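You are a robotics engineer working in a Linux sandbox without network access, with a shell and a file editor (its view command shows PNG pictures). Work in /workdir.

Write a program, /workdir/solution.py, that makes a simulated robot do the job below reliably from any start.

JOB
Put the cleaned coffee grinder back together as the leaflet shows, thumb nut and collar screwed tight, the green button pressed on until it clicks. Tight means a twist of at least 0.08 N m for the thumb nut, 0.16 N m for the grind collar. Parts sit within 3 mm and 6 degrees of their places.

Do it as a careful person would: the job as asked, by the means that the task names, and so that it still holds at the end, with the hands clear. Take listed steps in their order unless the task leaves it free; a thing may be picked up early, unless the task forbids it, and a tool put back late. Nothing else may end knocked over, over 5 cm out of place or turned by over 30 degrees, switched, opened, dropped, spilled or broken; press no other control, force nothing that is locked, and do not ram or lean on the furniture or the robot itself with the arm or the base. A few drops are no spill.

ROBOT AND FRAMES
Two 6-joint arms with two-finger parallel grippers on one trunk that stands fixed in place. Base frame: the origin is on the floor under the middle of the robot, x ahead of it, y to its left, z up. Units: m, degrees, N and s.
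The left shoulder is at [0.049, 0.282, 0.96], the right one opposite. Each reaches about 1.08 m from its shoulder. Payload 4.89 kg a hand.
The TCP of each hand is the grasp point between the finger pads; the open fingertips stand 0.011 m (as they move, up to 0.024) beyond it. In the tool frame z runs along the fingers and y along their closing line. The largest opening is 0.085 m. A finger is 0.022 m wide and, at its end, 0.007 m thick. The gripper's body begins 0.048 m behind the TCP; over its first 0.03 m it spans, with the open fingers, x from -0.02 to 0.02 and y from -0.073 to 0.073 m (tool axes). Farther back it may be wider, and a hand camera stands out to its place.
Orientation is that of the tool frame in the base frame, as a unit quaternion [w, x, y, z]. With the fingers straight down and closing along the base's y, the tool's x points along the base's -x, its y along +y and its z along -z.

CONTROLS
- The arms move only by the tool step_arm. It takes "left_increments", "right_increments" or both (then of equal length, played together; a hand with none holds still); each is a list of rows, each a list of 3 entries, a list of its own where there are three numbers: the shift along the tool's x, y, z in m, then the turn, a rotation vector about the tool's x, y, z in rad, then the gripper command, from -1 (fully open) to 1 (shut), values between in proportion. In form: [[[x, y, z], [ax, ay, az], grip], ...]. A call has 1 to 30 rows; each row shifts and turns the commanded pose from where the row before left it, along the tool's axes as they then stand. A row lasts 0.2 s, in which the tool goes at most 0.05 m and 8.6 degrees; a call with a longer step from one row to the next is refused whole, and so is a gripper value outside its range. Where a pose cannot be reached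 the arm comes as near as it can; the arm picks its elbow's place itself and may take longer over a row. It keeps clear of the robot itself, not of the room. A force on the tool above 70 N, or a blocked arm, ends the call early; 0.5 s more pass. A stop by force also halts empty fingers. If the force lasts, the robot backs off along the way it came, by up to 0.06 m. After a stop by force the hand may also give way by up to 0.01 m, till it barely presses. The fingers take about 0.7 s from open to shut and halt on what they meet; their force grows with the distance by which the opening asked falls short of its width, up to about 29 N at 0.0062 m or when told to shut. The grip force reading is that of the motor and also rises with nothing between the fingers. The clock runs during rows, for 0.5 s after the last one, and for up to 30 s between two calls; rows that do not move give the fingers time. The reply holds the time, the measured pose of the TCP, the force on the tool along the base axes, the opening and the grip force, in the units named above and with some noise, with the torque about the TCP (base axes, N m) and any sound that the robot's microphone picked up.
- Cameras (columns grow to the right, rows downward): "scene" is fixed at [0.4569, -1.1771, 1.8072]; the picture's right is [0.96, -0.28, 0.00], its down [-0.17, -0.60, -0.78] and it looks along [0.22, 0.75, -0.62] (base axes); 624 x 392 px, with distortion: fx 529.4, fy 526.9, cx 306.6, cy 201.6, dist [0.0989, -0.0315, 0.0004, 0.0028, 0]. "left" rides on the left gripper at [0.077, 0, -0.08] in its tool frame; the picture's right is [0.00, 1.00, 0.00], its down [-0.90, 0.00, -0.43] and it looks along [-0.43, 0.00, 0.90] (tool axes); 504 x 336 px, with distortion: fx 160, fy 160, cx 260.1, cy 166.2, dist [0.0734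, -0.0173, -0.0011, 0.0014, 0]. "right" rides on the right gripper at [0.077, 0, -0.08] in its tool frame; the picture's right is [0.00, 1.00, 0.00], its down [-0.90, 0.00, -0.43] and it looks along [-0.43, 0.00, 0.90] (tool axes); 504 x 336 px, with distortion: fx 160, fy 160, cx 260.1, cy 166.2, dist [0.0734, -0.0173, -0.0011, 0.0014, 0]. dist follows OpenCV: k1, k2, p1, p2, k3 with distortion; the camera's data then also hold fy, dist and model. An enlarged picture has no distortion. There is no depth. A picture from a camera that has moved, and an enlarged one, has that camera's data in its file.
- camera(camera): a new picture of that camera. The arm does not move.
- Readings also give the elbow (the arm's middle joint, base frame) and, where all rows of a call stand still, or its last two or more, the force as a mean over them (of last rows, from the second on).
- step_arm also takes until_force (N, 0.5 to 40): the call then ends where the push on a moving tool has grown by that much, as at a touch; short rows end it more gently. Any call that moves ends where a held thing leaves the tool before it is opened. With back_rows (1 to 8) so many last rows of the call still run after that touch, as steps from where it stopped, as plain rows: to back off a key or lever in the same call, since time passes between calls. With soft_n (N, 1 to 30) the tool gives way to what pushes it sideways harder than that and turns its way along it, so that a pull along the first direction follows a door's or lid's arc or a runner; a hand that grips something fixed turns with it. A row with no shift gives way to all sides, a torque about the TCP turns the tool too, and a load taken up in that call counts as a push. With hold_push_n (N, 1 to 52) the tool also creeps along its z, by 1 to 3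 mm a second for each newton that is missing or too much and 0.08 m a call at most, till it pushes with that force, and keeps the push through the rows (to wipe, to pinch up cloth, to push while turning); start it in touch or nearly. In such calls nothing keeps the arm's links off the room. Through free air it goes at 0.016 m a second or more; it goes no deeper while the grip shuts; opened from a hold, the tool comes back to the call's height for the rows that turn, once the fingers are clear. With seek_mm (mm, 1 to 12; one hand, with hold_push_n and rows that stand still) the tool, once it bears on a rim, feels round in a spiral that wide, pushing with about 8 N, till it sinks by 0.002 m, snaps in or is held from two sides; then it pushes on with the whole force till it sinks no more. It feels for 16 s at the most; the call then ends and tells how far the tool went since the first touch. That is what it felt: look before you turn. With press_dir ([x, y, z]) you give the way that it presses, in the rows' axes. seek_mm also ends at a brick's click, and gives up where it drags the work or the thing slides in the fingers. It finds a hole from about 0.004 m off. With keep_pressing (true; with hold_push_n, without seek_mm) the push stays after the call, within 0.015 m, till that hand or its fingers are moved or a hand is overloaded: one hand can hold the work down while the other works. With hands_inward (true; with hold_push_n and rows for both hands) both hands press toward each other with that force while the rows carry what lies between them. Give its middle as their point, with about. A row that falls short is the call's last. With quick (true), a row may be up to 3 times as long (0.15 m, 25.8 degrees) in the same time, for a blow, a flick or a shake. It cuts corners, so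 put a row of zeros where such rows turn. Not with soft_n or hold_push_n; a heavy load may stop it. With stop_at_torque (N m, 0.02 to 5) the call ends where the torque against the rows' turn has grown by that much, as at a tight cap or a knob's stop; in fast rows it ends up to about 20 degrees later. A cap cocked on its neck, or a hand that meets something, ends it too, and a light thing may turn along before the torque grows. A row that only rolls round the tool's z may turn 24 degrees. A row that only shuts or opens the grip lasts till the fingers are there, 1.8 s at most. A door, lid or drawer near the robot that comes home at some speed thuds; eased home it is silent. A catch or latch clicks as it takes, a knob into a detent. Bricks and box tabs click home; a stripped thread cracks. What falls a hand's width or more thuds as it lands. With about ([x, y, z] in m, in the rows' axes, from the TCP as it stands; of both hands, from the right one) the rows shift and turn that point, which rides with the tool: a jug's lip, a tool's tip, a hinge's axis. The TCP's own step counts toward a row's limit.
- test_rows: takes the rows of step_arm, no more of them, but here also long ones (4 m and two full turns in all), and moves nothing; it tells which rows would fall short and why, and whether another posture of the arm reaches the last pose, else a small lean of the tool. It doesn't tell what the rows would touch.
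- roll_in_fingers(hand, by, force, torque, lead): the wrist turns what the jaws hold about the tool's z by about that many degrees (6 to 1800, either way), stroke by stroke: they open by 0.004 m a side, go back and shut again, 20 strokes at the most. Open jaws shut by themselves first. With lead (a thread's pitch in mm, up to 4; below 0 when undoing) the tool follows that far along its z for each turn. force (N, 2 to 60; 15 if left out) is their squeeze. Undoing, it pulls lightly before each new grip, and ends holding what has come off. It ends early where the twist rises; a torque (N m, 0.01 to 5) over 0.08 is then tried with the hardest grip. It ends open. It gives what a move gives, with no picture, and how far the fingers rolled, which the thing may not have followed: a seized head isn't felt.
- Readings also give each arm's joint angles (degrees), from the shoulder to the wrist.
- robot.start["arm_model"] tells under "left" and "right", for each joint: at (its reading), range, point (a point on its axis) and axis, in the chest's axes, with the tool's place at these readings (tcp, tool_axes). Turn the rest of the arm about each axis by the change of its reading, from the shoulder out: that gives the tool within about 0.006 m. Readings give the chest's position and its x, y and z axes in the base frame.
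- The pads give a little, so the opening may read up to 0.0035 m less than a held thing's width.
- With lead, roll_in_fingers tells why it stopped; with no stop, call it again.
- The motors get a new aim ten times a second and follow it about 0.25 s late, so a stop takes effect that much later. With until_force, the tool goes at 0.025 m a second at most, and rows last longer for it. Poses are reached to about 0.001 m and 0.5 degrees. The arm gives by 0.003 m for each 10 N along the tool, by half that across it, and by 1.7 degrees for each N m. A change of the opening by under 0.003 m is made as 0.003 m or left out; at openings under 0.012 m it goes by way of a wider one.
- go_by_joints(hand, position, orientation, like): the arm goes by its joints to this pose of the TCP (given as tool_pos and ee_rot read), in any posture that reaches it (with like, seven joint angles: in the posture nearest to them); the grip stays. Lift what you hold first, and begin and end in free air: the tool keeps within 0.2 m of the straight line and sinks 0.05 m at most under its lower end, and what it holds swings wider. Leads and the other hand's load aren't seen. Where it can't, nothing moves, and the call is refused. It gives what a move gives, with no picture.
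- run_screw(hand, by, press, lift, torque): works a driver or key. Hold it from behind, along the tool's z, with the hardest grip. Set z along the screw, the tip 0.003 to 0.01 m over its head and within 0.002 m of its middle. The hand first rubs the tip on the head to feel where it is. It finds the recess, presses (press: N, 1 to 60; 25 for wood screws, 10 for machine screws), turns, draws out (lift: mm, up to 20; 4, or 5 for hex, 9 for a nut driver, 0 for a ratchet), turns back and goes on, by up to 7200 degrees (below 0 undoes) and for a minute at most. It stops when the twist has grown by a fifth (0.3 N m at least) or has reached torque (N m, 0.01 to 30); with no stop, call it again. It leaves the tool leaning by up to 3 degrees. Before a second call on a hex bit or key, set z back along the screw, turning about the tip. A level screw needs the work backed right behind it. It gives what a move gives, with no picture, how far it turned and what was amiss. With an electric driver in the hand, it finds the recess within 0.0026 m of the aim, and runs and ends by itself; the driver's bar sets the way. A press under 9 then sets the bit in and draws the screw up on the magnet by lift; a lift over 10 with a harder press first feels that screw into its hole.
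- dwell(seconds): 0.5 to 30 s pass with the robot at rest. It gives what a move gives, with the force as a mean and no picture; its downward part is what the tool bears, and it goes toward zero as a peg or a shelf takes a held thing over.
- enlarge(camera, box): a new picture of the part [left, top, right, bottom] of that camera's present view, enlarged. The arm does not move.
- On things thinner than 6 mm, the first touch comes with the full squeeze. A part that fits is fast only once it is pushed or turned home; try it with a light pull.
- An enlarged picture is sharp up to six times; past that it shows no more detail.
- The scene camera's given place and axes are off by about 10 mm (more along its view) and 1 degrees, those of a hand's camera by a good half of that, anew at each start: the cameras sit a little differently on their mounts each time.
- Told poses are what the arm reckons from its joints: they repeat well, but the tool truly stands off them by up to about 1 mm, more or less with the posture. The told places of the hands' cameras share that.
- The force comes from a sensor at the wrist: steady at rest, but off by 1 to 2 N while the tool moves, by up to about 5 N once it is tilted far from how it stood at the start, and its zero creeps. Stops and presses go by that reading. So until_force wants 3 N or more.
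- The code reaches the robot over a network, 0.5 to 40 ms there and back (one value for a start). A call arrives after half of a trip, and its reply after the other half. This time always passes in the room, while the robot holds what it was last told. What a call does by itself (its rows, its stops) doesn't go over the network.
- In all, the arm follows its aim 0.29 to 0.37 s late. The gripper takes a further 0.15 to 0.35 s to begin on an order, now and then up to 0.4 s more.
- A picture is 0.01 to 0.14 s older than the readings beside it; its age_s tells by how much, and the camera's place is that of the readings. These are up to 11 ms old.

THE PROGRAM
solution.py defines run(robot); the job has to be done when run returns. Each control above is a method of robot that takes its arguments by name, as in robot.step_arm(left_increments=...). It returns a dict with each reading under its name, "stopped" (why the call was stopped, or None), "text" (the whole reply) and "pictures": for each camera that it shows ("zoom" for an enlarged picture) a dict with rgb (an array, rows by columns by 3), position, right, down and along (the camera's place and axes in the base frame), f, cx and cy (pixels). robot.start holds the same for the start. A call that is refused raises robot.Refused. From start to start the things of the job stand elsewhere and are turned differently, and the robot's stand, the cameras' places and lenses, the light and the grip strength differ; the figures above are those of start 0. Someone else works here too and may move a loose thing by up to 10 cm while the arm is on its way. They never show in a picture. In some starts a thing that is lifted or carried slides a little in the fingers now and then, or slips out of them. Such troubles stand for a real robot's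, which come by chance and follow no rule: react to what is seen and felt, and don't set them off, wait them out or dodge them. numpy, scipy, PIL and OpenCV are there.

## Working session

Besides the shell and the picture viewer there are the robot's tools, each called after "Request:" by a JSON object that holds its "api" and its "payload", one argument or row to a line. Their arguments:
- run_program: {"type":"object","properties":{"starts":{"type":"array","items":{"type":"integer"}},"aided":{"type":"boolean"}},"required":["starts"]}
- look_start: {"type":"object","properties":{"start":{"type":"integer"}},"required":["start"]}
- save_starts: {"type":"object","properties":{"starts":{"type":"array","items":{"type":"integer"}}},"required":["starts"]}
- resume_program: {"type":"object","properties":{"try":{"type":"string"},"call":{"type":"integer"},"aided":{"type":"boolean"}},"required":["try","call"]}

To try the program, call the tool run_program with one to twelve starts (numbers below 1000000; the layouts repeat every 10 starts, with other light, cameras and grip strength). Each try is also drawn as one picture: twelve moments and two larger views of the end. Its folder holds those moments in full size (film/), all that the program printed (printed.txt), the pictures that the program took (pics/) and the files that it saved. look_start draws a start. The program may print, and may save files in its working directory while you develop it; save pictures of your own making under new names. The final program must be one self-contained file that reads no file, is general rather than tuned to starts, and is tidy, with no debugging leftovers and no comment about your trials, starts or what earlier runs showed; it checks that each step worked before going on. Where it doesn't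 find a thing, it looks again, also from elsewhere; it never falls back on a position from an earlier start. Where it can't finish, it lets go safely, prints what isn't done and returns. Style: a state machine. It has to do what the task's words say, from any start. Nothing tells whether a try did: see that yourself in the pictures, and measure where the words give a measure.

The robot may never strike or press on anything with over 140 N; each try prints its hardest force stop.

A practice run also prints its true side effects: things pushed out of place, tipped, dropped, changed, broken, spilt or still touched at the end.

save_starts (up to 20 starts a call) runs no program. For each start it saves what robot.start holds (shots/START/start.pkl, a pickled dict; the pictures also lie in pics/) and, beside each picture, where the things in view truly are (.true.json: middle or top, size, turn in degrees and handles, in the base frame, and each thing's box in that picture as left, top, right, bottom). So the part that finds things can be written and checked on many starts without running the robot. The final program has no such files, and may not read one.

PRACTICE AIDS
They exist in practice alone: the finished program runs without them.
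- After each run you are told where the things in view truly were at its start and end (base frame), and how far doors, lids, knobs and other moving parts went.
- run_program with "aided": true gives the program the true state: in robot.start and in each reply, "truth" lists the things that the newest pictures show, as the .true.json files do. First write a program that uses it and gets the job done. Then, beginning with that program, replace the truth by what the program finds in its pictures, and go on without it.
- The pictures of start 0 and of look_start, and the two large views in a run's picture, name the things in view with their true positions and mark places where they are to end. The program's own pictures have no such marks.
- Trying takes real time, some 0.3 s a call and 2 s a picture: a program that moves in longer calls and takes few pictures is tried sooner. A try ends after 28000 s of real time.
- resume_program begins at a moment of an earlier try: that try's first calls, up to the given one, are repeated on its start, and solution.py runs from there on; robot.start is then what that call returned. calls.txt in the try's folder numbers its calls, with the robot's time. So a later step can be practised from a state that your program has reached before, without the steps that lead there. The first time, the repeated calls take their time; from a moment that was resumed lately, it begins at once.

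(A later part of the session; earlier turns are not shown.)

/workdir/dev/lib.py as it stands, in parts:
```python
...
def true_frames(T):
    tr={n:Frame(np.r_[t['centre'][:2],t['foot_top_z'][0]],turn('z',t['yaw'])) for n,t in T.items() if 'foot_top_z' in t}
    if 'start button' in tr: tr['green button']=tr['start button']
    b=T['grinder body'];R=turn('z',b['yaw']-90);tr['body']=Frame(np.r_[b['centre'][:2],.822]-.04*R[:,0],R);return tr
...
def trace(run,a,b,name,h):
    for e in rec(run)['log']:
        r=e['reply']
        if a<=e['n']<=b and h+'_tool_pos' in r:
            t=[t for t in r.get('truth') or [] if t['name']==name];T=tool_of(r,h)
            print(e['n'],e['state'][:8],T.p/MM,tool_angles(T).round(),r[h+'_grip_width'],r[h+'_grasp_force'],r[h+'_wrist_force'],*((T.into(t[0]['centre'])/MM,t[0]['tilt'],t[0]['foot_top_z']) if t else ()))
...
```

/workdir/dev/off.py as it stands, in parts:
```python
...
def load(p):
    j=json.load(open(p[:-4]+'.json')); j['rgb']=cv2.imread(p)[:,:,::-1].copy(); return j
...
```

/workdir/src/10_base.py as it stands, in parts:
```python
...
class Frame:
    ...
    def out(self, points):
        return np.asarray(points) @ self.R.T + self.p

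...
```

Request:
{"api": "run_program", "payload": {
  "starts": [100,101,102,103,104,105,106,107,108,109],
  "aided": true
}}

```text
start 100: the program ran to its end; ended at 762 s after 362 calls; force stops 0; side effects: none; picture: runs/049_start100/film.png
truly, at the start (base frame, m): grinder body middle [0.762, -0.008, 0.917], turned 81.0 degrees; paddle wheel middle [0.906, 0.119, 0.828], turned 94.0 degrees; cone burr middle [0.662, 0.183, 0.831], turned -159.0 degrees; ring burr middle [0.879, 0.443, 0.835], turned 49.0 degrees; gasket middle [0.847, 0.344, 0.827], turned -137.0 degrees; bean hopper middle [0.751, -0.294, 0.864], turned 88.0 degrees; finger guard middle [0.908, 0.214, 0.849], turned 73.0 degrees; hopper lid middle [0.81, -0.542, 0.836], turned -64.0 degrees; grounds cup middle [0.968, 0.05, 0.857], turned -6.0 degrees; thumb nut middle [0.837, -0.399, 0.829], turned 148.0 degrees; grind collar middle [0.7, 0.387, 0.847], turned -159.0 degrees; start button middle [0.758, 0.159, 0.829], turned 58.0 degrees
truly, at the end (base frame, m): grinder body middle [0.762, -0.008, 0.917], turned 81.0 degrees; paddle wheel middle [0.723, -0.002, 0.978], turned 95.0 degrees; cone burr middle [0.723, -0.001, 0.993], turned -161.0 degrees; ring burr middle [0.722, -0.002, 0.993], turned 82.0 degrees; gasket middle [0.722, -0.002, 1.006], turned -139.0 degrees; bean hopper middle [0.723, -0.001, 1.054], turned 86.0 degrees; finger guard middle [0.722, -0.001, 1.046], turned 72.0 degrees; hopper lid middle [0.723, 0.0, 1.104], turned -65.0 degrees; grounds cup middle [0.808, -0.016, 0.871], turned 54.0 degrees; thumb nut middle [0.723, -0.002, 1.009], turned 146.0 degrees; grind collar middle [0.723, -0.002, 0.997], turned -158.0 degrees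; start button middle [0.851, 0.031, 0.844], turned 57.0 degrees
truly, parts that move: top plan drawer slides from 0 (shut) to 306 (open) mm: 0 at the start, 0 to 0 on the way, 0 at the end; top workshop drawer slides from 0 (shut) to 306 (open) mm: 0 at the start, 0 to 0 on the way, 0 at the end; third plan drawer slides from 0 (shut) to 306 (open) mm: 0 at the start, 0 to 0 on the way, 0 at the end; third workshop drawer slides from 0 (shut) to 306 (open) mm: 0 at the start, 0 to 0 on the way, 0 at the end; top guest drawer slides from 0 (shut) to 306 (open) mm: 0 at the start, 0 to 0 on the way, 0 at the end; third guest drawer slides from 0 (shut) to 306 (open) mm: 0 at the start, 0 to 0 on the way, 0 at the end; top spare drawer slides from 0 (shut) to 306 (open) mm: 0 at the start, 0 to 0 on the way, 0 at the end
last finish:hopper lid calls 362 time 761.8 cpu 49

start 101: the program ran to its end; ended at 1059 s after 489 calls; force stops 0; side effects: none; picture: runs/049_start101/film.png
truly, at the start (base frame, m): grinder body middle [0.789, -0.059, 0.917], turned -92.0 degrees; paddle wheel middle [0.82, 0.122, 0.828], turned -105.0 degrees; cone burr middle [0.684, 0.214, 0.831], turned 55.0 degrees; ring burr middle [0.744, 0.42, 0.835], turned 85.0 degrees; gasket middle [0.901, 0.197, 0.827], turned -33.0 degrees; bean hopper middle [0.731, -0.256, 0.864], turned 176.0 degrees; finger guard middle [0.996, 0.195, 0.849], turned 63.0 degrees; hopper lid middle [0.705, -0.476, 0.836], turned 166.0 degrees; grounds cup middle [0.964, 0.103, 0.857], turned -73.0 degrees; thumb nut middle [0.765, -0.368, 0.829], turned 34.0 degrees; grind collar middle [0.77, 0.286, 0.847], turned -44.0 degrees; start button middle [0.863, 0.32, 0.829],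 turned -4.0 degrees
truly, at the end (base frame, m): grinder body middle [0.789, -0.058, 0.917], turned -93.0 degrees; bean hopper middle [0.83, -0.06, 1.054], turned 179.0 degrees; finger guard middle [0.83, -0.06, 1.046], turned 59.0 degrees; hopper lid middle [0.829, -0.061, 1.104], turned 163.0 degrees; grounds cup middle [0.743, -0.057, 0.871], turned -40.0 degrees; grind collar middle [0.829, -0.06, 0.997], turned -43.0 degrees; start button middle [0.706, -0.107, 0.844], turned -6.0 degrees
truly, parts that move: top workshop drawer slides from 0 (shut) to 306 (open) mm: 0 at the start, 0 to 0 on the way, 0 at the end; top plan drawer slides from 0 (shut) to 306 (open) mm: 0 at the start, 0 to 0 on the way, 0 at the end; third workshop drawer slides from 0 (shut) to 306 (open) mm: 0 at the start, 0 to 0 on the way, 0 at the end; top guest drawer slides from 0 (shut) to 306 (open) mm: 0 at the start, 0 to 0 on the way, 0 at the end; third plan drawer slides from 0 (shut) to 306 (open) mm: 0 at the start, 0 to 0 on the way, 0 at the end; third guest drawer slides from 0 (shut) to 306 (open) mm: 0 at the start, 0 to 0 on the way, 0 at the end
last finish:hopper lid calls 489 time 1059.1 cpu 77

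start 102: the program ran to its end; ended at 769 s after 927 calls; force stops 0; side effects: none; picture: runs/049_start102/film.png
truly, at the start (base frame, m): grinder body middle [0.82, -0.048, 0.917], turned -95.0 degrees; paddle wheel middle [0.73, 0.1, 0.828], turned 35.0 degrees; cone burr middle [0.805, 0.068, 0.831], turned -111.0 degrees; ring burr middle [0.876, 0.087, 0.835], turned -9.0 degrees; gasket middle [0.994, 0.011, 0.827], turned -77.0 degrees; bean hopper middle [0.711, -0.205, 0.864], turned -74.0 degrees; finger guard middle [0.746, 0.324, 0.849], turned -161.0 degrees; hopper lid middle [0.642, -0.528, 0.836], turned 164.0 degrees; grounds cup middle [1.001, 0.223, 0.857], turned -166.0 degrees; thumb nut middle [0.753, -0.358, 0.829], turned 104.0 degrees; grind collar middle [0.825, 0.235, 0.847], turned 112.0 degrees; start button middle [0.901, 0.177, 0.829], turned 84.0 degrees
truly, at the end (base frame, m): grinder body middle [0.82, -0.048, 0.917], turned -95.0 degrees; paddle wheel middle [0.857, -0.04, 0.993], turned -169.0 degrees; cone burr middle [0.805, 0.068, 0.831], turned -111.0 degrees; ring burr middle [0.876, 0.087, 0.835], turned -9.0 degrees; gasket middle [0.994, 0.011, 0.827], turned -77.0 degrees; bean hopper middle [0.711, -0.205, 0.864], turned -74.0 degrees; finger guard middle [0.746, 0.324, 0.849], turned -161.0 degrees; hopper lid middle [0.642, -0.528, 0.836], turned 164.0 degrees; grounds cup middle [0.775, -0.044, 0.871], turned -170.0 degrees; thumb nut middle [0.753, -0.358, 0.829], turned 104.0 degrees; grind collar middle [0.825, 0.235, 0.847], turned 112.0 degrees; start button middle [0.735, -0.093, 0.844], turned 88.0 degrees
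truly, parts that move: top workshop drawer slides from 0 (shut) to 306 (open) mm: 0 at the start, 0 to 0 on the way, 0 at the end; top plan drawer slides from 0 (shut) to 306 (open) mm: 0 at the start, 0 to 0 on the way, 0 at the end; third workshop drawer slides from 0 (shut) to 306 (open) mm: 0 at the start, 0 to 0 on the way, 0 at the end; third plan drawer slides from 0 (shut) to 306 (open) mm: 0 at the start, 0 to 0 on the way, 0 at the end; top guest drawer slides from 0 (shut) to 306 (open) mm: 0 at the start, 0 to 0 on the way, 0 at the end
last finish:paddle wheel calls 927 time 768.5 cpu 281

start 103: the program ran to its end; ended at 751 s after 351 calls; force stops 0; side effects: none; picture: runs/049_start103/film.png
truly, at the start (base frame, m): grinder body middle [0.736, -0.103, 0.917], turned -98.0 degrees; paddle wheel middle [0.943, -0.124, 0.828], turned -55.0 degrees; cone burr middle [0.801, 0.029, 0.831], turned -63.0 degrees; ring burr middle [0.92, 0.197, 0.835], turned 102.0 degrees; gasket middle [0.771, 0.264, 0.827], turned -87.0 degrees; bean hopper middle [0.674, -0.278, 0.864], turned -85.0 degrees; finger guard middle [0.936, 0.083, 0.849], turned 27.0 degrees; hopper lid middle [0.62, -0.617, 0.836], turned 76.0 degrees; grounds cup middle [0.905, 0.333, 0.857], turned -126.0 degrees; thumb nut middle [0.626, -0.383, 0.829], turned 29.0 degrees; grind collar middle [0.652, 0.098, 0.847], turned -73.0 degrees; start button middle [0.728, 0.167, 0.829], turned 28.0 degrees; leaflet middle [0.859, -0.486, 0.955], turned -97.0 degrees
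truly, at the end (base frame, m): grinder body middle [0.736, -0.103, 0.917], turned -98.0 degrees; paddle wheel middle [0.775, -0.108, 0.978], turned -59.0 degrees; cone burr middle [0.775, -0.108, 0.993], turned -65.0 degrees; ring burr middle [0.775, -0.108, 0.993], turned 83.0 degrees; gasket middle [0.775, -0.108, 1.006], turned -88.0 degrees; bean hopper middle [0.775, -0.109, 1.054], turned -84.0 degrees; finger guard middle [0.775, -0.109, 1.046], turned 27.0 degrees; hopper lid middle [0.776, -0.108, 1.104], turned 121.0 degrees; grounds cup middle [0.69, -0.097, 0.871], turned -140.0 degrees; grind collar middle [0.775, -0.108, 0.997], turned -69.0 degrees; start button middle [0.648, -0.143, 0.844], turned 28.0 degrees
truly, parts that move: top workshop drawer slides from 0 (shut) to 306 (open) mm: 0 at the start, 0 to 0 on the way, 0 at the end; top plan drawer slides from 0 (shut) to 306 (open) mm: 0 at the start, 0 to 0 on the way, 0 at the end; third workshop drawer slides from 0 (shut) to 306 (open) mm: 0 at the start, 0 to 0 on the way, 0 at the end; third plan drawer slides from 0 (shut) to 306 (open) mm: 0 at the start, 0 to 0 on the way, 0 at the end; top guest drawer slides from 0 (shut) to 306 (open) mm: 0 at the start, 0 to 0 on the way, 0 at the end; third guest drawer slides from 0 (shut) to 306 (open) mm: 0 at the start, 0 to 0 on the way, 0 at the end; top spare drawer slides from 0 (shut) to 306 (open) mm: 0 at the start, 0 to 0 on the way, 0 at the end
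last finish:hopper lid calls 351 time 751.2 cpu 46

start 104: the program ran to its end; ended at 2928 s after 2481 calls; force stops 0; side effects: grinder key on the floor; picture: runs/049_start104/film.png
truly, at the start (base frame, m): grinder body middle [0.793, 0.203, 0.917], turned -82.0 degrees; paddle wheel middle [0.98, 0.251, 0.828], turned 77.0 degrees; cone burr middle [0.732, 0.579, 0.831], turned -163.0 degrees; ring burr middle [0.598, 0.583, 0.835], turned -4.0 degrees; gasket middle [0.637, 0.33, 0.827], turned -74.0 degrees; bean hopper middle [0.736, 0.014, 0.864], turned -65.0 degrees; finger guard middle [0.733, 0.345, 0.849], turned 144.0 degrees; hopper lid middle [0.77, -0.127, 0.836], turned -72.0 degrees; grounds cup middle [0.683, 0.436, 0.857], turned -57.0 degrees; thumb nut middle [0.861, -0.207, 0.829], turned -106.0 degrees; grind collar middle [0.848, 0.365, 0.847], turned 49.0 degrees; start button middle [0.776, 0.495, 0.829], turned 120.0 degrees
truly, at the end (base frame, m): grinder body middle [0.793, 0.203, 0.917], turned -82.0 degrees; paddle wheel middle [0.98, 0.251, 0.828], turned 77.0 degrees; cone burr middle [0.732, 0.579, 0.831], turned -163.0 degrees; ring burr middle [0.598, 0.583, 0.835], turned -4.0 degrees; gasket middle [0.637, 0.33, 0.827], turned -74.0 degrees; bean hopper middle [0.736, 0.014, 0.864], turned -65.0 degrees; finger guard middle [0.733, 0.345, 0.849], turned 144.0 degrees; hopper lid middle [0.77, -0.127, 0.836], turned -72.0 degrees; grounds cup middle [0.683, 0.436, 0.857], turned -57.0 degrees; thumb nut middle [0.861, -0.207, 0.829], turned -106.0 degrees; grind collar middle [0.848, 0.365, 0.847], turned 49.0 degrees
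truly, parts that move: top workshop drawer slides from 0 (shut) to 306 (open) mm: 0 at the start, 0 to 0 on the way, 0 at the end; top plan drawer slides from 0 (shut) to 306 (open) mm: 0 at the start, 0 to 0 on the way, -0 at the end; third workshop drawer slides from 0 (shut) to 306 (open) mm: 0 at the start, 0 to 0 on the way, 0 at the end; third plan drawer slides from 0 (shut) to 306 (open) mm: 0 at the start, 0 to 0 on the way, 0 at the end; top guest drawer slides from 0 (shut) to 306 (open) mm: 0 at the start, 0 to 0 on the way, 0 at the end
last finish:green button calls 2481 time 2928.2 cpu 2244

start 105: the program ran to its end; ended at 820 s after 392 calls; force stops 0; side effects: none; picture: runs/049_start105/film.png
truly, at the start (base frame, m): grinder body middle [0.795, -0.243, 0.917], turned 82.0 degrees; paddle wheel middle [0.843, 0.034, 0.828], turned 123.0 degrees; cone burr middle [0.806, 0.219, 0.831], turned 40.0 degrees; ring burr middle [0.823, -0.085, 0.835], turned 165.0 degrees; gasket middle [1.014, -0.002, 0.827], turned -164.0 degrees; bean hopper middle [0.677, -0.461, 0.864], turned 69.0 degrees; finger guard middle [0.727, 0.148, 0.849], turned 75.0 degrees; hopper lid middle [0.627, -0.636, 0.836], turned 177.0 degrees; grounds cup middle [0.907, -0.099, 0.857], turned 96.0 degrees; thumb nut middle [0.662, -0.198, 0.829], turned -79.0 degrees; grind collar middle [0.984, 0.194, 0.847], turned -129.0 degrees; start button middle [0.846, -0.033, 0.829], turned -164.0 degrees
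truly, at the end (base frame, m): grinder body middle [0.795, -0.244, 0.917], turned 82.0 degrees; bean hopper middle [0.755, -0.237, 1.054], turned 67.0 degrees; finger guard middle [0.755, -0.238, 1.046], turned 86.0 degrees; hopper lid middle [0.755, -0.237, 1.104], turned 175.0 degrees; grounds cup middle [0.84, -0.251, 0.871], turned -121.0 degrees; grind collar middle [0.755, -0.238, 0.997], turned -129.0 degrees; start button middle [0.882, -0.204, 0.844], turned -119.0 degrees
truly, parts that move: top plan drawer slides from 0 (shut) to 306 (open) mm: 0 at the start, 0 to 0 on the way, 0 at the end; top workshop drawer slides from 0 (shut) to 306 (open) mm: 0 at the start, 0 to 0 on the way, 0 at the end; third plan drawer slides from 0 (shut) to 306 (open) mm: 0 at the start, 0 to 0 on the way, 0 at the end; third workshop drawer slides from 0 (shut) to 306 (open) mm: 0 at the start, 0 to 0 on the way, 0 at the end; top guest drawer slides from 0 (shut) to 306 (open) mm: 0 at the start, 0 to 0 on the way, 0 at the end; third guest drawer slides from 0 (shut) to 306 (open) mm: 0 at the start, 0 to 0 on the way, 0 at the end; top spare drawer slides from 0 (shut) to 306 (open) mm: 0 at the start, 0 to 0 on the way, 0 at the end
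last finish:hopper lid calls 392 time 820.2 cpu 55

start 106: the program ran to its end; ended at 893 s after 419 calls; force stops 0; side effects: none; picture: runs/049_start106/film.png
truly, at the start (base frame, m): grinder body middle [0.797, 0.066, 0.917], turned -66.0 degrees; paddle wheel middle [0.969, 0.019, 0.828], turned 29.0 degrees; cone burr middle [0.967, 0.297, 0.831], turned 85.0 degrees; ring burr middle [0.741, 0.369, 0.835], turned 162.0 degrees; gasket middle [0.827, 0.416, 0.827], turned 29.0 degrees; bean hopper middle [0.735, -0.186, 0.864], turned -103.0 degrees; finger guard middle [0.916, 0.439, 0.849], turned -167.0 degrees; hopper lid middle [0.772, -0.511, 0.836], turned -72.0 degrees; grounds cup middle [0.849, 0.29, 0.857], turned 43.0 degrees; thumb nut middle [0.67, -0.088, 0.829], turned -66.0 degrees; grind collar middle [0.968, 0.15, 0.847], turned 94.0 degrees; start button middle [0.647, 0.012, 0.829], turned -134.0 degrees
truly, at the end (base frame, m): grinder body middle [0.779, 0.077, 0.917], turned -64.0 degrees; paddle wheel middle [0.815, 0.095, 0.978], turned 22.0 degrees; cone burr middle [0.815, 0.095, 0.993], turned 86.0 degrees; ring burr middle [0.815, 0.094, 0.993], turned 116.0 degrees; gasket middle [0.815, 0.094, 1.006], turned 24.0 degrees; bean hopper middle [0.815, 0.094, 1.054], turned -101.0 degrees; finger guard middle [0.815, 0.094, 1.046], turned -156.0 degrees; hopper lid middle [0.814, 0.094, 1.104], turned -68.0 degrees; grounds cup middle [0.738, 0.057, 0.871], turned 47.0 degrees; thumb nut middle [0.815, 0.095, 1.009], turned -61.0 degrees; grind collar middle [0.815, 0.095, 0.997], turned 99.0 degrees; start button middle [0.729, -0.005, 0.844], turned -130.0 degrees
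truly, parts that move: top plan drawer slides from 0 (shut) to 306 (open) mm: 0 at the start, 0 to 0 on the way, 0 at the end; third plan drawer slides from 0 (shut) to 306 (open) mm: 0 at the start, 0 to 0 on the way, 0 at the end; top guest drawer slides from 0 (shut) to 306 (open) mm: 0 at the start, 0 to 0 on the way, 0 at the end; top workshop drawer slides from 0 (shut) to 306 (open) mm: 0 at the start, 0 to 0 on the way, 0 at the end; third workshop drawer slides from 0 (shut) to 306 (open) mm: 0 at the start, 0 to 0 on the way, 0 at the end; top spare drawer slides from 0 (shut) to 306 (open) mm: 0 at the start, 0 to 0 on the way, 0 at the end; third guest drawer slides from 0 (shut) to 306 (open) mm: 0 at the start, 0 to 0 on the way, 0 at the end
last finish:hopper lid calls 419 time 893.5 cpu 70

start 107: the program ran to its end; ended at 1097 s after 524 calls; force stops 0; side effects: none; picture: runs/049_start107/film.png
truly, at the start (base frame, m): grinder body middle [0.818, -0.096, 0.917], turned -81.0 degrees; paddle wheel middle [0.744, 0.236, 0.828], turned -22.0 degrees; cone burr middle [0.714, 0.014, 0.831], turned 72.0 degrees; ring burr middle [0.78, 0.114, 0.835], turned -18.0 degrees; gasket middle [1.005, 0.001, 0.827], turned 114.0 degrees; bean hopper middle [0.758, -0.268, 0.864], turned -18.0 degrees; finger guard middle [0.902, 0.344, 0.849], turned -34.0 degrees; hopper lid middle [0.836, -0.596, 0.836], turned -16.0 degrees; grounds cup middle [0.959, 0.13, 0.857], turned 103.0 degrees; thumb nut middle [0.819, -0.395, 0.829], turned -174.0 degrees; grind collar middle [0.749, 0.347, 0.847], turned -131.0 degrees; start button middle [0.719, 0.167, 0.829], turned 24.0 degrees
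truly, at the end (base frame, m): grinder body middle [0.818, -0.096, 0.917], turned -81.0 degrees; paddle wheel middle [0.857, -0.09, 0.978], turned -16.0 degrees; cone burr middle [0.858, -0.09, 0.993], turned 79.0 degrees; ring burr middle [0.858, -0.089, 0.993], turned 98.0 degrees; gasket middle [0.858, -0.089, 1.006], turned 96.0 degrees; bean hopper middle [0.857, -0.09, 1.054], turned -14.0 degrees; finger guard middle [0.858, -0.089, 1.046], turned -34.0 degrees; hopper lid middle [0.857, -0.091, 1.104], turned -18.0 degrees; grounds cup middle [0.773, -0.104, 0.871], turned 158.0 degrees; grind collar middle [0.857, -0.09, 0.997], turned -126.0 degrees; start button middle [0.747, -0.161, 0.844], turned 25.0 degrees
truly, parts that move: top workshop drawer slides from 0 (shut) to 306 (open) mm: 0 at the start, 0 to 0 on the way, 0 at the end; top plan drawer slides from 0 (shut) to 306 (open) mm: 0 at the start, 0 to 0 on the way, 0 at the end; third workshop drawer slides from 0 (shut) to 306 (open) mm: 0 at the start, 0 to 0 on the way, 0 at the end; third plan drawer slides from 0 (shut) to 306 (open) mm: 0 at the start, 0 to 0 on the way, 0 at the end; top guest drawer slides from 0 (shut) to 306 (open) mm: 0 at the start, 0 to 0 on the way, 0 at the end; third guest drawer slides from 0 (shut) to 306 (open) mm: 0 at the start, 0 to 0 on the way, 0 at the end; top spare drawer slides from 0 (shut) to 306 (open) mm: 0 at the start, 0 to 0 on the way, 0 at the end
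last finish:hopper lid calls 524 time 1097.2 cpu 86

start 108: the program ran to its end; ended at 859 s after 408 calls; force stops 0; side effects: none; picture: runs/049_start108/film.png
truly, at the start (base frame, m): grinder body middle [0.809, 0.144, 0.917], turned 96.0 degrees; paddle wheel middle [0.74, 0.367, 0.828], turned 87.0 degrees; cone burr middle [0.718, 0.494, 0.831], turned -156.0 degrees; ring burr middle [0.859, 0.337, 0.835], turned 136.0 degrees; gasket middle [0.809, 0.595, 0.827], turned 151.0 degrees; bean hopper middle [0.765, -0.041, 0.864], turned -73.0 degrees; finger guard middle [0.756, 0.274, 0.849], turned -124.0 degrees; hopper lid middle [0.752, -0.259, 0.836], turned 72.0 degrees; grounds cup middle [1.018, 0.26, 0.857], turned 5.0 degrees; thumb nut middle [0.775, -0.144, 0.829], turned -30.0 degrees; grind collar middle [0.803, 0.48, 0.847], turned -19.0 degrees; start button middle [0.952, 0.391, 0.829], turned -126.0 degrees
truly, at the end (base frame, m): grinder body middle [0.809, 0.144, 0.917], turned 96.0 degrees; paddle wheel middle [0.769, 0.14, 0.978], turned 85.0 degrees; cone burr middle [0.77, 0.14, 0.993], turned -160.0 degrees; ring burr middle [0.769, 0.14, 0.993], turned 96.0 degrees; gasket middle [0.769, 0.141, 1.006], turned 151.0 degrees; bean hopper middle [0.77, 0.14, 1.054], turned -75.0 degrees; finger guard middle [0.77, 0.14, 1.046], turned -125.0 degrees; hopper lid middle [0.77, 0.14, 1.104], turned 70.0 degrees; grounds cup middle [0.854, 0.15, 0.871], turned -55.0 degrees; grind collar middle [0.77, 0.14, 0.997], turned -18.0 degrees; start button middle [0.884, 0.204, 0.844], turned -165.0 degrees
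truly, parts that move: top workshop drawer slides from 0 (shut) to 306 (open) mm: 0 at the start, 0 to 0 on the way, 0 at the end; top plan drawer slides from 0 (shut) to 306 (open) mm: 0 at the start, 0 to 0 on the way, 0 at the end; third workshop drawer slides from 0 (shut) to 306 (open) mm: 0 at the start, 0 to 0 on the way, 0 at the end; third plan drawer slides from 0 (shut) to 306 (open) mm: 0 at the start, 0 to 0 on the way, 0 at the end; top guest drawer slides from 0 (shut) to 306 (open) mm: 0 at the start, 0 to 0 on the way, 0 at the end; third guest drawer slides from 0 (shut) to 306 (open) mm: 0 at the start, 0 to 0 on the way, 0 at the end
last finish:hopper lid calls 408 time 859.4 cpu 81

start 109: the program ran to its end; ended at 913 s after 440 calls; force stops 0; side effects: none; picture: runs/049_start109/film.png
truly, at the start (base frame, m): grinder body middle [0.864, 0.03, 0.917], turned 59.0 degrees; paddle wheel middle [0.645, 0.296, 0.828], turned -55.0 degrees; cone burr middle [0.717, 0.486, 0.831], turned -46.0 degrees; ring burr middle [0.726, 0.236, 0.835], turned 75.0 degrees; gasket middle [0.851, 0.297, 0.827], turned 149.0 degrees; bean hopper middle [0.703, -0.193, 0.864], turned 165.0 degrees; finger guard middle [0.802, 0.373, 0.849], turned 90.0 degrees; hopper lid middle [0.698, -0.476, 0.836], turned -121.0 degrees; grounds cup middle [0.867, 0.196, 0.857], turned 35.0 degrees; thumb nut middle [0.683, -0.318, 0.829], turned -105.0 degrees; grind collar middle [0.956, 0.346, 0.847], turned 174.0 degrees; start button middle [0.661, 0.105, 0.829], turned 74.0 degrees; leaflet middle [0.913, -0.313, 0.955], turned -90.0 degrees
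truly, at the end (base frame, m): grinder body middle [0.812, 0.067, 0.917], turned 35.0 degrees; paddle wheel middle [0.789, 0.099, 0.978], turned -52.0 degrees; cone burr middle [0.789, 0.1, 0.993], turned -48.0 degrees; ring burr middle [0.789, 0.099, 0.993], turned 37.0 degrees; gasket middle [0.789, 0.099, 1.006], turned 148.0 degrees; bean hopper middle [0.789, 0.099, 1.054], turned 163.0 degrees; finger guard middle [0.79, 0.099, 1.046], turned 68.0 degrees; hopper lid middle [0.788, 0.099, 1.104], turned -125.0 degrees; grounds cup middle [0.838, 0.029, 0.871], turned 34.0 degrees; grind collar middle [0.789, 0.099, 0.997], turned 174.0 degrees; start button middle [0.901, 0.031, 0.844], turned 145.0 degrees
truly, parts that move: top plan drawer slides from 0 (shut) to 306 (open) mm: 0 at the start, 0 to 0 on the way, 0 at the end; third plan drawer slides from 0 (shut) to 306 (open) mm: 0 at the start, 0 to 0 on the way, 0 at the end; top workshop drawer slides from 0 (shut) to 306 (open) mm: 0 at the start, 0 to 0 on the way, 0 at the end; top guest drawer slides from 0 (shut) to 306 (open) mm: 0 at the start, 0 to 0 on the way, 0 at the end; third workshop drawer slides from 0 (shut) to 306 (open) mm: 0 at the start, 0 to 0 on the way, 0 at the end; third guest drawer slides from 0 (shut) to 306 (open) mm: 0 at the start, 0 to 0 on the way, 0 at the end; top spare drawer slides from 0 (shut) to 306 (open) mm: 0 at the start, 0 to 0 on the way, 0 at the end
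last finish:hopper lid calls 440 time 913.1 cpu 77
```

```bash
cd /workdir; grep -v "lies\| turned\| seen" runs/049_start102/log.txt | cut -c1-170 | sed -n '/paddle wheel/,$p' | head -60; echo ======; grep -v "lies\| turned\| seen" runs/049_start104/log.txt | cut -c1-170 | head -30
```

```text
[76] next_part [76] plan ==== paddle wheel right [157.5  20.    0. ] 41 -20 0.47 None
[81] grasp    [83] stop: row 7 (right hand): touch
 counter [ 0.1  -0.78 -3.14] [-1.  -0.4  2.3]
 width 0.042 37.8 [-0.71  0.19  1.75] [ 0.1  -0.68 -0.44]
[86] carry [87] align  grinder [-1.43 -1.68 -1.16] -0.8 0.95
 in hand [ 0.65  0.7  -0.48] 0.0 0.89
[91] seat    [92] stop: row 6 (right hand): the held thing left the tool
   [93] stop: row 1 (right hand): touch
 down [-0.41 -0.46 43.23] [-0.8  0.7  4. ]
[93] release [95] check  sits [ 0.5   0.54 -0.68] 0.0 0.2 False
 grinder [ 1.12 -0.21 -0.28] 0.08 0.8
 sits [-0.53  1.43  0.26] 0.0 0.22 False
paddle wheel: it is not on its seat
[102] recover [102] survey grinder scores [np.float64(0.5), np.float64(0.45), np.float64(0.42), np.float64(0.38)] 0.48 [ 0. -2.  0.]
grinder [859.97 -51.16 821.74] 175.63554974479533
missing ['paddle wheel']
missing ['paddle wheel']
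missing ['paddle wheel']
missing ['paddle wheel']
[241] check  grinder [-0.4  -0.69 -0.79] -0.54 0.74
 sits [ 3.45  2.82 13.62] 22.4 0.4 False
 grinder [-0.23  0.41  0.14] 0.16 0.67
 sits [-1.08 -2.73 -1.87] 0.0 0.25 False
 perched [  3.45 -17.29  12.29] 98.95374259743448 0.357094677268278
paddle wheel: it is not on its seat
[252] recover [252] survey grinder scores [np.float64(0.48), np.float64(0.44), np.float64(0.4), np.float64(0.37)] 0.49 [ 0. -2.  0.]
grinder [860.22 -51.61 821.47] 175.58986880554332
missing []
 truly [ 199.87  161.07 -165.53] 90
missing []
 truly [  54.93 -731.46 -165.53] 90
missing []
 truly [ 157.8   -89.84 -165.53] 90
missing []
 truly [ -79.94    8.93 -151.53] 90
missing []
 truly [ 198.83  150.89 -165.53] 90
missing ['paddle wheel']
[482] check  grinder [-0.59 -0.35 -0.69] -0.48 0.73
 sits [-4.97  0.24  7.1 ] 26.1 0.43 False
 grinder [-0.41  0.49  0.38] 0.12 0.66
 sits [-1.18 -2.58 -1.78] 0.0 0.27 False
 perched [  3.41 -17.08  12.68] 97.9715441803641 0.3584406129680754
paddle wheel: it is not on its seat
[493] recover [493] survey grinder scores [np.float64(0.48), np.float64(0.45), np.float64(0.42), np.float64(0.38)] 0.51 [ 0. -2.  0.]
grinder [860.32 -51.51 821.7 ] 175.5406548837689
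missing []
 truly [ -70.57   12.13 -151.3 ] 90
missing []
 truly [-102.16  -46.48 -151.3 ] 90
missing []
 truly [ -82.47   -4.79 -151.3 ] 90
missing []
 truly [ -81.74   -7.47 -151.3 ] 90
missing []
 truly [ -85.57   -5.19 -151.3 ] 90
missing ['paddle wheel']
[725] check  grinder [-0.61 -0.39 -0.67] -0.4 0.74
 sits [-0.01 -2.47 -0.12] 0.0 0.25 False
 grinder [-0.44  0.62 -0.04] 0.14 0.67
======
[0] calibrate [6] survey grinder scores [np.float64(0.52), np.float64(0.31), np.float64(0.28), np.float64(0.26)] 0.61 [32.  8.  0.]
grinder [831.74 209.09 821.87] -171.94352649441535
missing []
[29] make_room [29] next_part [29] plan ==== green button left [-97.5  10.    0. ] 22 -10 0.09 None
[34] grasp  width 0.0216 44.4 [-0.08  0.25  0.35] [-0.2   0.27 -0.29]
[37] carry    [38] stop: row 13 (left hand): the held thing left the tool
   [38] >> heard: thud
green button: it slipped out of the fingers
[38] recover    [39] >> heard: thud, thud, thud, thud
[39] release [41] check  sits [ 2.84 -4.97 18.43] 0.0 0.18 False
 grinder [ 1.68 -0.13 -0.03] 0.29 0.7
 sits [-11.62  -6.52  30.24] 24.0 0.15 False
 perched [-24.56   7.25  22.82] 139.00702376639583 0.15108821112887758
green button: it is not on its seat
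[47] recover [47] survey grinder scores [np.float64(0.59), np.float64(0.46), np.float64(0.44), np.float64(0.41)] 0.62 [32.  0.  0.]
grinder [831.31 209.42 822.18] -171.96248784405418
missing ['green button']
missing ['green button']
missing ['green button']
missing ['green button']
[203] check  grinder [ 1.39 -0.86 -0.58] -0.17 0.66
 sits [0. 0. 0.] 0.0 0.0 False
 grinder [-0.1   0.11 -0.51] 0.18 0.77
 sits [0. 0. 0.] 0.0 0.0 False
 perched [-16.74 -23.48  37.93] 70.68686376928892 0.26790047761743657
green button: it is not on its seat
[214] recover [214] survey grinder scores [np.float64(0.54), np.float64(0.45), np.float64(0.44), np.float64(0.4)] 0.59 [32.  8.  0.]
grinder [831.37 209.05 821.96] -171.98626267213567
missing ['green button']
missing []
```

```bash
cd /workdir && grep -v "lies\| turned" runs/042_start92/log.txt | cut -c1-170 | sed -n '/paddle wheel right/,$p' | head -14; dev/py <<'E'
for run,a,b in (('049_start102',85,94),('042_start92',84,94)):
    trace(run,a,b,'paddle wheel','right')
    for e in rec(run)['log']:
        if a<=e['n']<=b and e['reply'].get('truth'):
            T={t['name']:t for t in e['reply']['truth']}
            if 'paddle wheel' in T and 'grinder body' in T: print(e['n'],T['paddle wheel']['centre'],T['paddle wheel']['tilt'],T['paddle wheel']['foot_top_z'],true_frames(T)['body'].p)
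E
grep -h -A8 "plan ==== paddle" runs/04[29]_start*/log.txt | grep "counter\|width\|in hand\|align\|down" | cut -c1-90 | paste - - - - - | cut -c1-330 | head -30
```

```text
[74] next_part [74] plan ==== paddle wheel right [157.5  20.    0. ] 41 -20 0.47 None
[74] approach  seen paddle wheel [-1.39  1.76] 0.93
[79] grasp    [81] stop: row 6 (right hand): touch
 counter [ 0.04 -0.05 -4.28] [-0.6  0.3  1.2]
 width 0.042 42.0 [-0.23  0.63  0.51] [-0.06 -0.45 -1.58]
[84] carry [85] align  grinder [-0.92  0.72 -0.4 ] -0.59 0.98
 in hand [0.06 0.4  0.54] 0.0 0.9
[90] seat    [91] stop: row 3 (right hand): the held thing left the tool
 down [-0.49 -0.66 46.79] [-0.2  0.3  0.9]
[91] release [93] check  sits [-5.52 -0.8  31.27] 17.8 0.36 False
 grinder [ 1.25 -0.23 -0.27] 0.06 0.65
 sits [-0.48  0.64  1.  ] 0.0 0.25 False
paddle wheel: it is not on its seat
[99] recover [99] survey grinder scores [np.float64(0.44), np.float64(0.41), np.float64(0.38), np.float64(0.34)] 0.52 [ 0. -3.  0.]
85 grasp:pa [727.7 100.2 845.9] [157.  20.   0.] 0.042 37.8 [-0.9, 0.3, 1.3] [-4.06 -0.77 17.57] 0 [0.822, 0.834]
86 grasp:pa [727.6 100.2 882.2] [157.  20.   0.] 0.042 37.1 [-0.7, -0.1, 0.8] [-4.07 -0.81 17.88] 0 [0.858, 0.871]
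87 carry:pa [ 819.3  -50.1 1048.8] [161.  20.   0.] 0.042 37.3 [-0.9, 0.6, 1.2] [-4.61 -0.69 17.26] 0 [1.025, 1.037]
91 align:pa [ 856.5  -51.1 1046.4] [160.  20.   0.] 0.042 37.0 [-1.7, 0.6, 1.5] [-4.99 -0.62 17.76] 0 [1.022, 1.035]
92 seat:pad [ 858.2  -50.9 1036.3] [160.  20.   1.] 0.03 1.0 [-0.7, 0.1, 1.9] [-16.76 -12.72  40.86] 99 [0.964, 1.021]
93 seat:pad [ 857.7  -50.6 1037.8] [160.  20.   1.] 0.0 30.1 [-0.8, 0.7, 4.0] [-19.25  -9.26  40.54] 84 [0.966, 1.02]
94 release: [ 857.9  -51.  1036.4] [160.  20.   1.] 0.0496 0.3 [-0.9, 0.1, 0.9] [-19.33 -10.58  38.98] 90 [0.966, 1.02]
85 [0.73, 0.1, 0.828] 0 [0.822, 0.834] [ 0.86 -0.05  0.82]
86 [0.73, 0.1, 0.864] 0 [0.858, 0.871] [ 0.86 -0.05  0.82]
87 [0.821, -0.05, 1.031] 0 [1.025, 1.037] [ 0.86 -0.05  0.82]
88 [0.821, -0.05, 1.031] 0 [1.025, 1.037] [ 0.86 -0.05  0.82]
89 [0.821, -0.05, 1.031] 0 [1.025, 1.037] [ 0.86 -0.05  0.82]
90 [0.821, -0.05, 1.031] 0 [1.025, 1.037] [ 0.86 -0.05  0.82]
91 [0.858, -0.051, 1.028] 0 [1.022, 1.035] [ 0.86 -0.05  0.82]
92 [0.861, -0.039, 0.992] 99 [0.964, 1.021] [ 0.86 -0.05  0.82]
93 [0.857, -0.041, 0.993] 84 [0.966, 1.02] [ 0.86 -0.05  0.82]
94 [0.857, -0.04, 0.993] 90 [0.966, 1.02] [ 0.86 -0.05  0.82]
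84 grasp:pa [727.9 101.3 883.6] [158.  20.   0.] 0.042 41.6 [0.0, 0.7, 0.2] [-4.07  0.35 18.31] 0 [0.859, 0.871]
85 carry:pa [ 817.   -53.  1047.1] [160.  20.  -0.] 0.042 41.9 [-0.6, 0.3, 0.2] [-4.1   0.29 17.77] 0 [1.022, 1.035]
89 align:pa [ 837.2  -51.9 1046.7] [160.  20.  -0.] 0.042 41.3 [-0.4, 0.9, 0.3] [-4.45  0.46 18.28] 0 [1.022, 1.034]
90 align:pa [ 856.2  -51.  1047.9] [160.  20.   1.] 0.042 41.4 [-0.2, 0.6, 0.4] [-4.59  0.15 18.45] 0 [1.023, 1.035]
91 seat:pad [ 857.6  -50.4 1042.2] [160.  20.  -0.] 0.0304 0.1 [-0.2, 0.3, 0.9] [ -9.43 -10.85  49.98] 97 [0.965, 1.02]
92 release: [ 857.6  -50.3 1042.2] [160.  20.  -0.] 0.0499 0.0 [-0.5, 0.1, 0.6] [ -9.4  -10.76  49.99] 97 [0.965, 1.02]
93 release: [ 857.6  -50.2 1047.7] [160.  20.  -0.] 0.0499 0.1 [-0.7, 0.6, 0.3] [-11.24 -10.66  55.18] 97 [0.965, 1.02]
84 [0.73, 0.1, 0.865] 0 [0.859, 0.871] [ 0.86 -0.05  0.82]
85 [0.819, -0.054, 1.029] 0 [1.022, 1.035] [ 0.86 -0.05  0.82]
86 [0.819, -0.054, 1.029] 0 [1.022, 1.035] [ 0.86 -0.05  0.82]
87 [0.819, -0.054, 1.029] 0 [1.022, 1.035] [ 0.86 -0.05  0.82]
88 [0.819, -0.054, 1.028] 0 [1.022, 1.035] [ 0.86 -0.05  0.82]
89 [0.839, -0.053, 1.028] 0 [1.022, 1.034] [ 0.86 -0.05  0.82]
90 [0.858, -0.052, 1.029] 0 [1.023, 1.035] [ 0.86 -0.05  0.82]
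91 [0.869, -0.043, 0.992] 97 [0.965, 1.02] [ 0.86 -0.05  0.82]
92 [0.869, -0.043, 0.992] 97 [0.965, 1.02] [ 0.86 -0.05  0.82]
93 [0.869, -0.043, 0.992] 97 [0.965, 1.02] [ 0.86 -0.05  0.82]
94 [0.869, -0.043, 0.992] 97 [0.965, 1.02] [ 0.86 -0.05  0.82]
 counter [ 0.16 -0.12 -2.48] [ 0.  -0.2  2. ]	 width 0.0412 29.7 [ 1.26 -0.41  0.49] [-0.14  0.08  0.42]	[85] carry [86] align  grinder [ 0.72 -0.78  0.01] 0.17 0.89	 in hand [-0.44  0.02 -0.66] 0.0 0.74	[90] seat  down [ 0.21  0.35 17.55] [-0.4  0.7  0.6]
 counter [ 0.08  0.31 -2.09] [-0.3 -0.5  0.4]	 width 0.0173 34.0 [-1.5  -0.18  6.69] [0.38 0.51 5.91]	[83] carry [84] align  grinder [-1.06 -1.11 -0.21] -0.6 0.95	 in hand [-1.56 -0.52 -0.39] 0.0 0.46	[89] seat  down [-0.05 -0.16 17.69] [-0.7 -0.2 -0.1]
 counter [ 0.04 -0.05 -4.28] [-0.6  0.3  1.2]	 width 0.042 42.0 [-0.23  0.63  0.51] [-0.06 -0.45 -1.58]	[84] carry [85] align  grinder [-0.92  0.72 -0.4 ] -0.59 0.98	 in hand [0.06 0.4  0.54] 0.0 0.9	 down [-0.49 -0.66 46.79] [-0.2  0.3  0.9]
 counter [-0.27  0.69 -2.57] [1.  1.1 1.6]	 width 0.0407 32.9 [1.17 1.07 0.09] [-0.37  0.49  0.23]	[87] carry [88] align  grinder [-0.84 -0.3   0.46] -0.47 0.93	 in hand [ 0.08 -0.78 -0.68] 0.0 0.91	[93] seat  down [-0.05  0.44 16.64] [1.1 1.5 1.1]
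 counter [-0.28  0.5  -3.25] [1.5 0.3 2.8]	 width 0.0407 40.9 [1.01 0.18 2.3 ] [-0.08  0.2  -0.45]	[94] carry [95] align  grinder [ 0.1  -0.41  0.  ] -0.39 0.89	 in hand [-1.07  0.21  0.85] 0.0 0.71	[99] seat  down [-0.02  0.23 18.5 ] [ 4.7 -0.9  3. ]
 counter [-0.62  0.68 -1.08] [-0.4 -1.   1.2]	 width 0.0408 40.0 [-1.16 -0.26  0.91] [-0.72  0.48  1.82]	[104] carry [105] align  grinder [ 0.93 -0.19  0.38] 0.17 0.93	 in hand [ 0.33 -0.8  -1.86] 5.0 0.9	[108] carry [109] align  grinder [-0.14  0.19  0.55] -0.08 0.91
 in hand [-0.05 -0.03  0.02] 0.0 0.9	 counter [-0.07 -0.14 -1.8 ] [0.2 0.2 0.3]	 width 0.0404 36.1 [-0.3   0.44 -0.43] [ 0.03 -0.14  0.6 ]	[123] carry [124] align  grinder [-0.44 -1.8   0.15] -0.53 0.93	 in hand [-1.28 -0.27  0.86] 0.0 0.6
 down [-1.3   0.32 37.58] [2.1 1.8 0.6]	 counter [-0.33 -0.3  -2.37] [0.  0.7 0.9]	 width 0.0403 33.7 [-0.34  0.27  0.33] [-0.23 -0.6   0.53]	[92] carry [93] align  grinder [0.33 0.32 0.21] -0.6 0.95	 in hand [-0.15  0.14 -1.1 ] 0.0 0.96
[97] seat  down [-0.15 -0.05 18.14] [-1.8 -2.5  1.2]	 counter [-0.21 -0.33 -3.66] [-0.1 -0.2  1. ]	 width 0.0412 33.2 [0.12 0.03 0.09] [ 0.09 -0.63 -0.66]	[139] carry [140] align  grinder [ 0.18 -0.06 -0.59] -0.07 0.92	 in hand [-0.84 -0.65  0.6 ] 0.0 0.87
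[144] seat  down [ 0.1  -0.21 17.6 ] [-1.1  0.4  0.4]	 counter [-0.51 -0.58 -2.09] [-0.2 -0.1  0. ]	 width 0.0416 31.3 [0.11 0.11 1.65] [-0.11 -0.38  1.21]	[136] carry [137] align  grinder [ 0.76  0.33 -0.42] 0.11 0.93	 in hand [-0.3  -0.4  -0.74] 0.0 0.84
[141] seat  down [-0.02  0.47 17.05] [ 0.3 -0.7  0.1]	 counter [-0.49  0.41 -2.42] [-0.2  0.1  0.9]	 width 0.0407 30.2 [0.32 0.22 1.54] [-0.49  0.21  1.08]	[84] carry [85] align  grinder [0.41 2.14 0.01] 0.5 0.91	 in hand [ 0.29  0.35 -1.15] 0.0 0.76
[89] seat  down [ 0.05 -0.26 18.2 ] [0.4 2.2 0.7]	 counter [-0.39 -0.27 -3.39] [0.4 1.9 0.7]	 width 0.042 37.8 [ 0.44  1.51 -0.14] [-0.39  0.03 -0.49]	[117] carry [118] align  grinder [-0.79 -0.18 -0.22] -0.3 0.92	 in hand [-0.13  0.34 -0.06] 0.0 0.83
[123] seat  down [ 0.39 -0.2  17.59] [-0.2  1.7 -0.6]	 counter [ 0.1  -0.78 -3.14] [-1.  -0.4  2.3]	 width 0.042 37.8 [-0.71  0.19  1.75] [ 0.1  -0.68 -0.44]	[86] carry [87] align  grinder [-1.43 -1.68 -1.16] -0.8 0.95	 in hand [ 0.65  0.7  -0.48] 0.0 0.89
 counter [ 0.06 -1.19 -2.86] [-0.4 -1.3  1.1]	 width 0.0407 41.9 [-0.65 -1.16  1.32] [-0.14 -0.79  0.44]	[83] carry [84] align  grinder [-0.85 -1.03 -0.22] -0.55 0.96	 in hand [ 0.63  0.63 -0.66] 0.0 0.94	 down [ 0.17 -0.14 22.91] [-0.7 -0.4  0.1]
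 counter [ 0.68  0.36 -2.9 ] [0.  0.  0.1]	 width 0.0412 36.7 [ 0.1  -0.06 -0.02] [0.48 0.46 0.4 ]	[83] carry [84] align  grinder [ 0.94 -0.74 -0.02] 0.13 0.95	 in hand [-0.02 -0.01 -0.49] 0.0 0.88	[88] seat  down [-0.18  0.63 17.81] [ 0.  -0.3 -0.1]
[124] grasp  width 0.0 22.9 [-0.77  0.43  3.9 ] [-0.09  0.58  2.61]	 counter [ 0.3  -0.07 -3.51] [-0.2  0.6  1.7]	 width 0.0407 33.1 [-0.09  0.78  1.29] [ 0.1   0.03 -0.11]	[146] carry [148] set_down  in hand [ 0.09 -0.12 -0.05] 0.0 0.87	 counter [ 0.05  0.24 -2.71] [-0.4 -0.3  1. ]
 width 0.042 32.7 [ 0.21 -0.39  0.44] [-0.25  0.24  0.19]	[163] carry [164] align  grinder [-0.11 -0.82 -0.16] -0.39 0.94	 in hand [-0.04  0.17 -0.59] 0.0 0.82	[168] seat  down [ 0.25  0.09 16.93] [-0.1  0.3 -0.2]	 counter [ 0.64 -0.67 -2.51] [ 0.   0.7 -0.6]
 width 0.0413 37.4 [ 0.1   0.69 -0.07] [ 0.44 -0.97  0.89]	[85] carry [86] align  grinder [-0.66 -1.06  0.11] -0.43 0.9	 in hand [ 0.39  1.11 -1.  ] 0.0 0.88	[90] seat  down [ 0.08  0.3  17.72] [ 0.5  3.2 -0.4]	 counter [ 0.06 -0.22 -3.05] [ 0.1 -0.4  0.4]
 width 0.042 31.1 [ 0.4  -0.38  0.01] [-0.24 -0.32  0.35]	[112] carry [113] align  grinder [ 0.68  0.46 -0.55] -0.12 0.9	 in hand [-0.36 -0.33  0.22] 0.0 0.87	[117] seat  down [ 0.22 -0.06 17.33] [ 0.5 -0.1  0.4]	 counter [ 0.77 -0.45 -2.12] [-0.5 -1.   0.4]
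 width 0.0409 42.2 [ 0.53 -0.64 -0.66] [ 0.37 -0.45  0.98]	[147] carry [148] align  grinder [-0.12  0.05  0.09] 0.39 0.92	 in hand [-0.31  0.38 -0.72] 0.0 0.88	[152] seat  down [ 0.21 -0.42 17.75] [ 0.7 -0.4 -0.3]	
```

```bash
cd /workdir && cat > dev/slips.py <<'E'
import glob,pickle,sys,numpy as np
for d in sorted(sum([glob.glob(f'/workdir/runs/{p}') for p in sys.argv[1:]],[])):
    try: R=pickle.load(open(d+'/rec.pkl','rb'))
    except Exception as e: continue
    L=R['log'];t0=None;out=[]
    for a,e in zip(L,L[1:]):
        r=e['reply']
        if e['state'].startswith('grasp') and 'time_s' in r: t0=r['time_s']
        if r.get('stopped') and 'left the tool' in r['stopped'] and 'gasket' not in e['state']:
            h='left' if 'left_increments' in e['args'] else 'right'
            out.append(f"{e['n']} {e['state']} t={r['time_s']:.0f} since lift {r['time_s']-(t0 or 0):.1f} w {a['reply'].get(h+'_grip_width')}->{r[h+'_grip_width']} F {a['reply'].get(h+'_grasp_force')} {r['stopped'][11:18]}")
    if out: print(d[14:],' | '.join(out))
E
python3 dev/slips.py '019_*' '029_*' '034_*' '035_*' '040_*' '041_*' '042_*' '047_*' '049_*'
```

```text
019_start21 99 seat:paddle wheel t=163 since lift 10.7 w 0.0403->0.018 F 32.1 row 5 ( | 102 search:paddle wheel t=165 since lift 12.7 w None->0.0 F None row 6 (
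019_start29 131 grasp:cone burr t=254 since lift 0.0 w 0.0267->0.0 F 35.8 row 6 (
029_start41 63 carry:grounds cup t=95 since lift 2.1 w 0.056->0.0 F 30.9 row 5 (
029_start46 399 carry:hopper lid t=818 since lift 1.6 w 0.0218->0.0 F 32.6 row 5 (
034_start68 150 grasp:grounds cup t=229 since lift 0.0 w 0.0557->0.0397 F 35.2 row 6 (
035_start70 63 carry:grounds cup t=104 since lift 6.4 w 0.0084->0.0 F 35.6 row 2 (
035_start72 121 carry:thumb nut t=218 since lift 2.0 w 0.0182->0.0 F 33.9 row 5 (
035_start75 437 carry:hopper lid t=932 since lift 2.1 w 0.0217->0.0 F 34.5 row 6 (
035_start76 98 carry:grounds cup t=150 since lift 1.7 w 0.0555->0.0092 F 39.6 row 4 (
042_start92 91 seat:paddle wheel t=145 since lift 7.3 w 0.042->0.0304 F 41.4 row 3 (
042_start98 39 carry:green button t=50 since lift 4.8 w 0.0216->0.0 F 33.7 row 1 (
047_start92 309 carry:cone burr t=424 since lift 1.9 w 0.0268->0.0 F 42.1 row 5 ( | 494 carry:ring burr t=825 since lift 2.8 w 0.0424->0.0 F 41.4 row 4 (
049_start101 411 carry:finger guard t=905 since lift 2.1 w 0.0137->0.0 F 37.8 row 5 (
049_start102 92 seat:paddle wheel t=151 since lift 7.5 w 0.042->0.03 F 37.0 row 6 (
049_start104 38 carry:green button t=50 since lift 3.5 w 0.0216->0.0 F 45.1 row 13 
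049_start107 119 grasp:thumb nut t=213 since lift 0.0 w 0.0183->0.0 F 37.3 row 9 (
049_start109 413 grasp:hopper lid t=857 since lift 0.0 w 0.0217->0.0 F 42.7 row 10 
```

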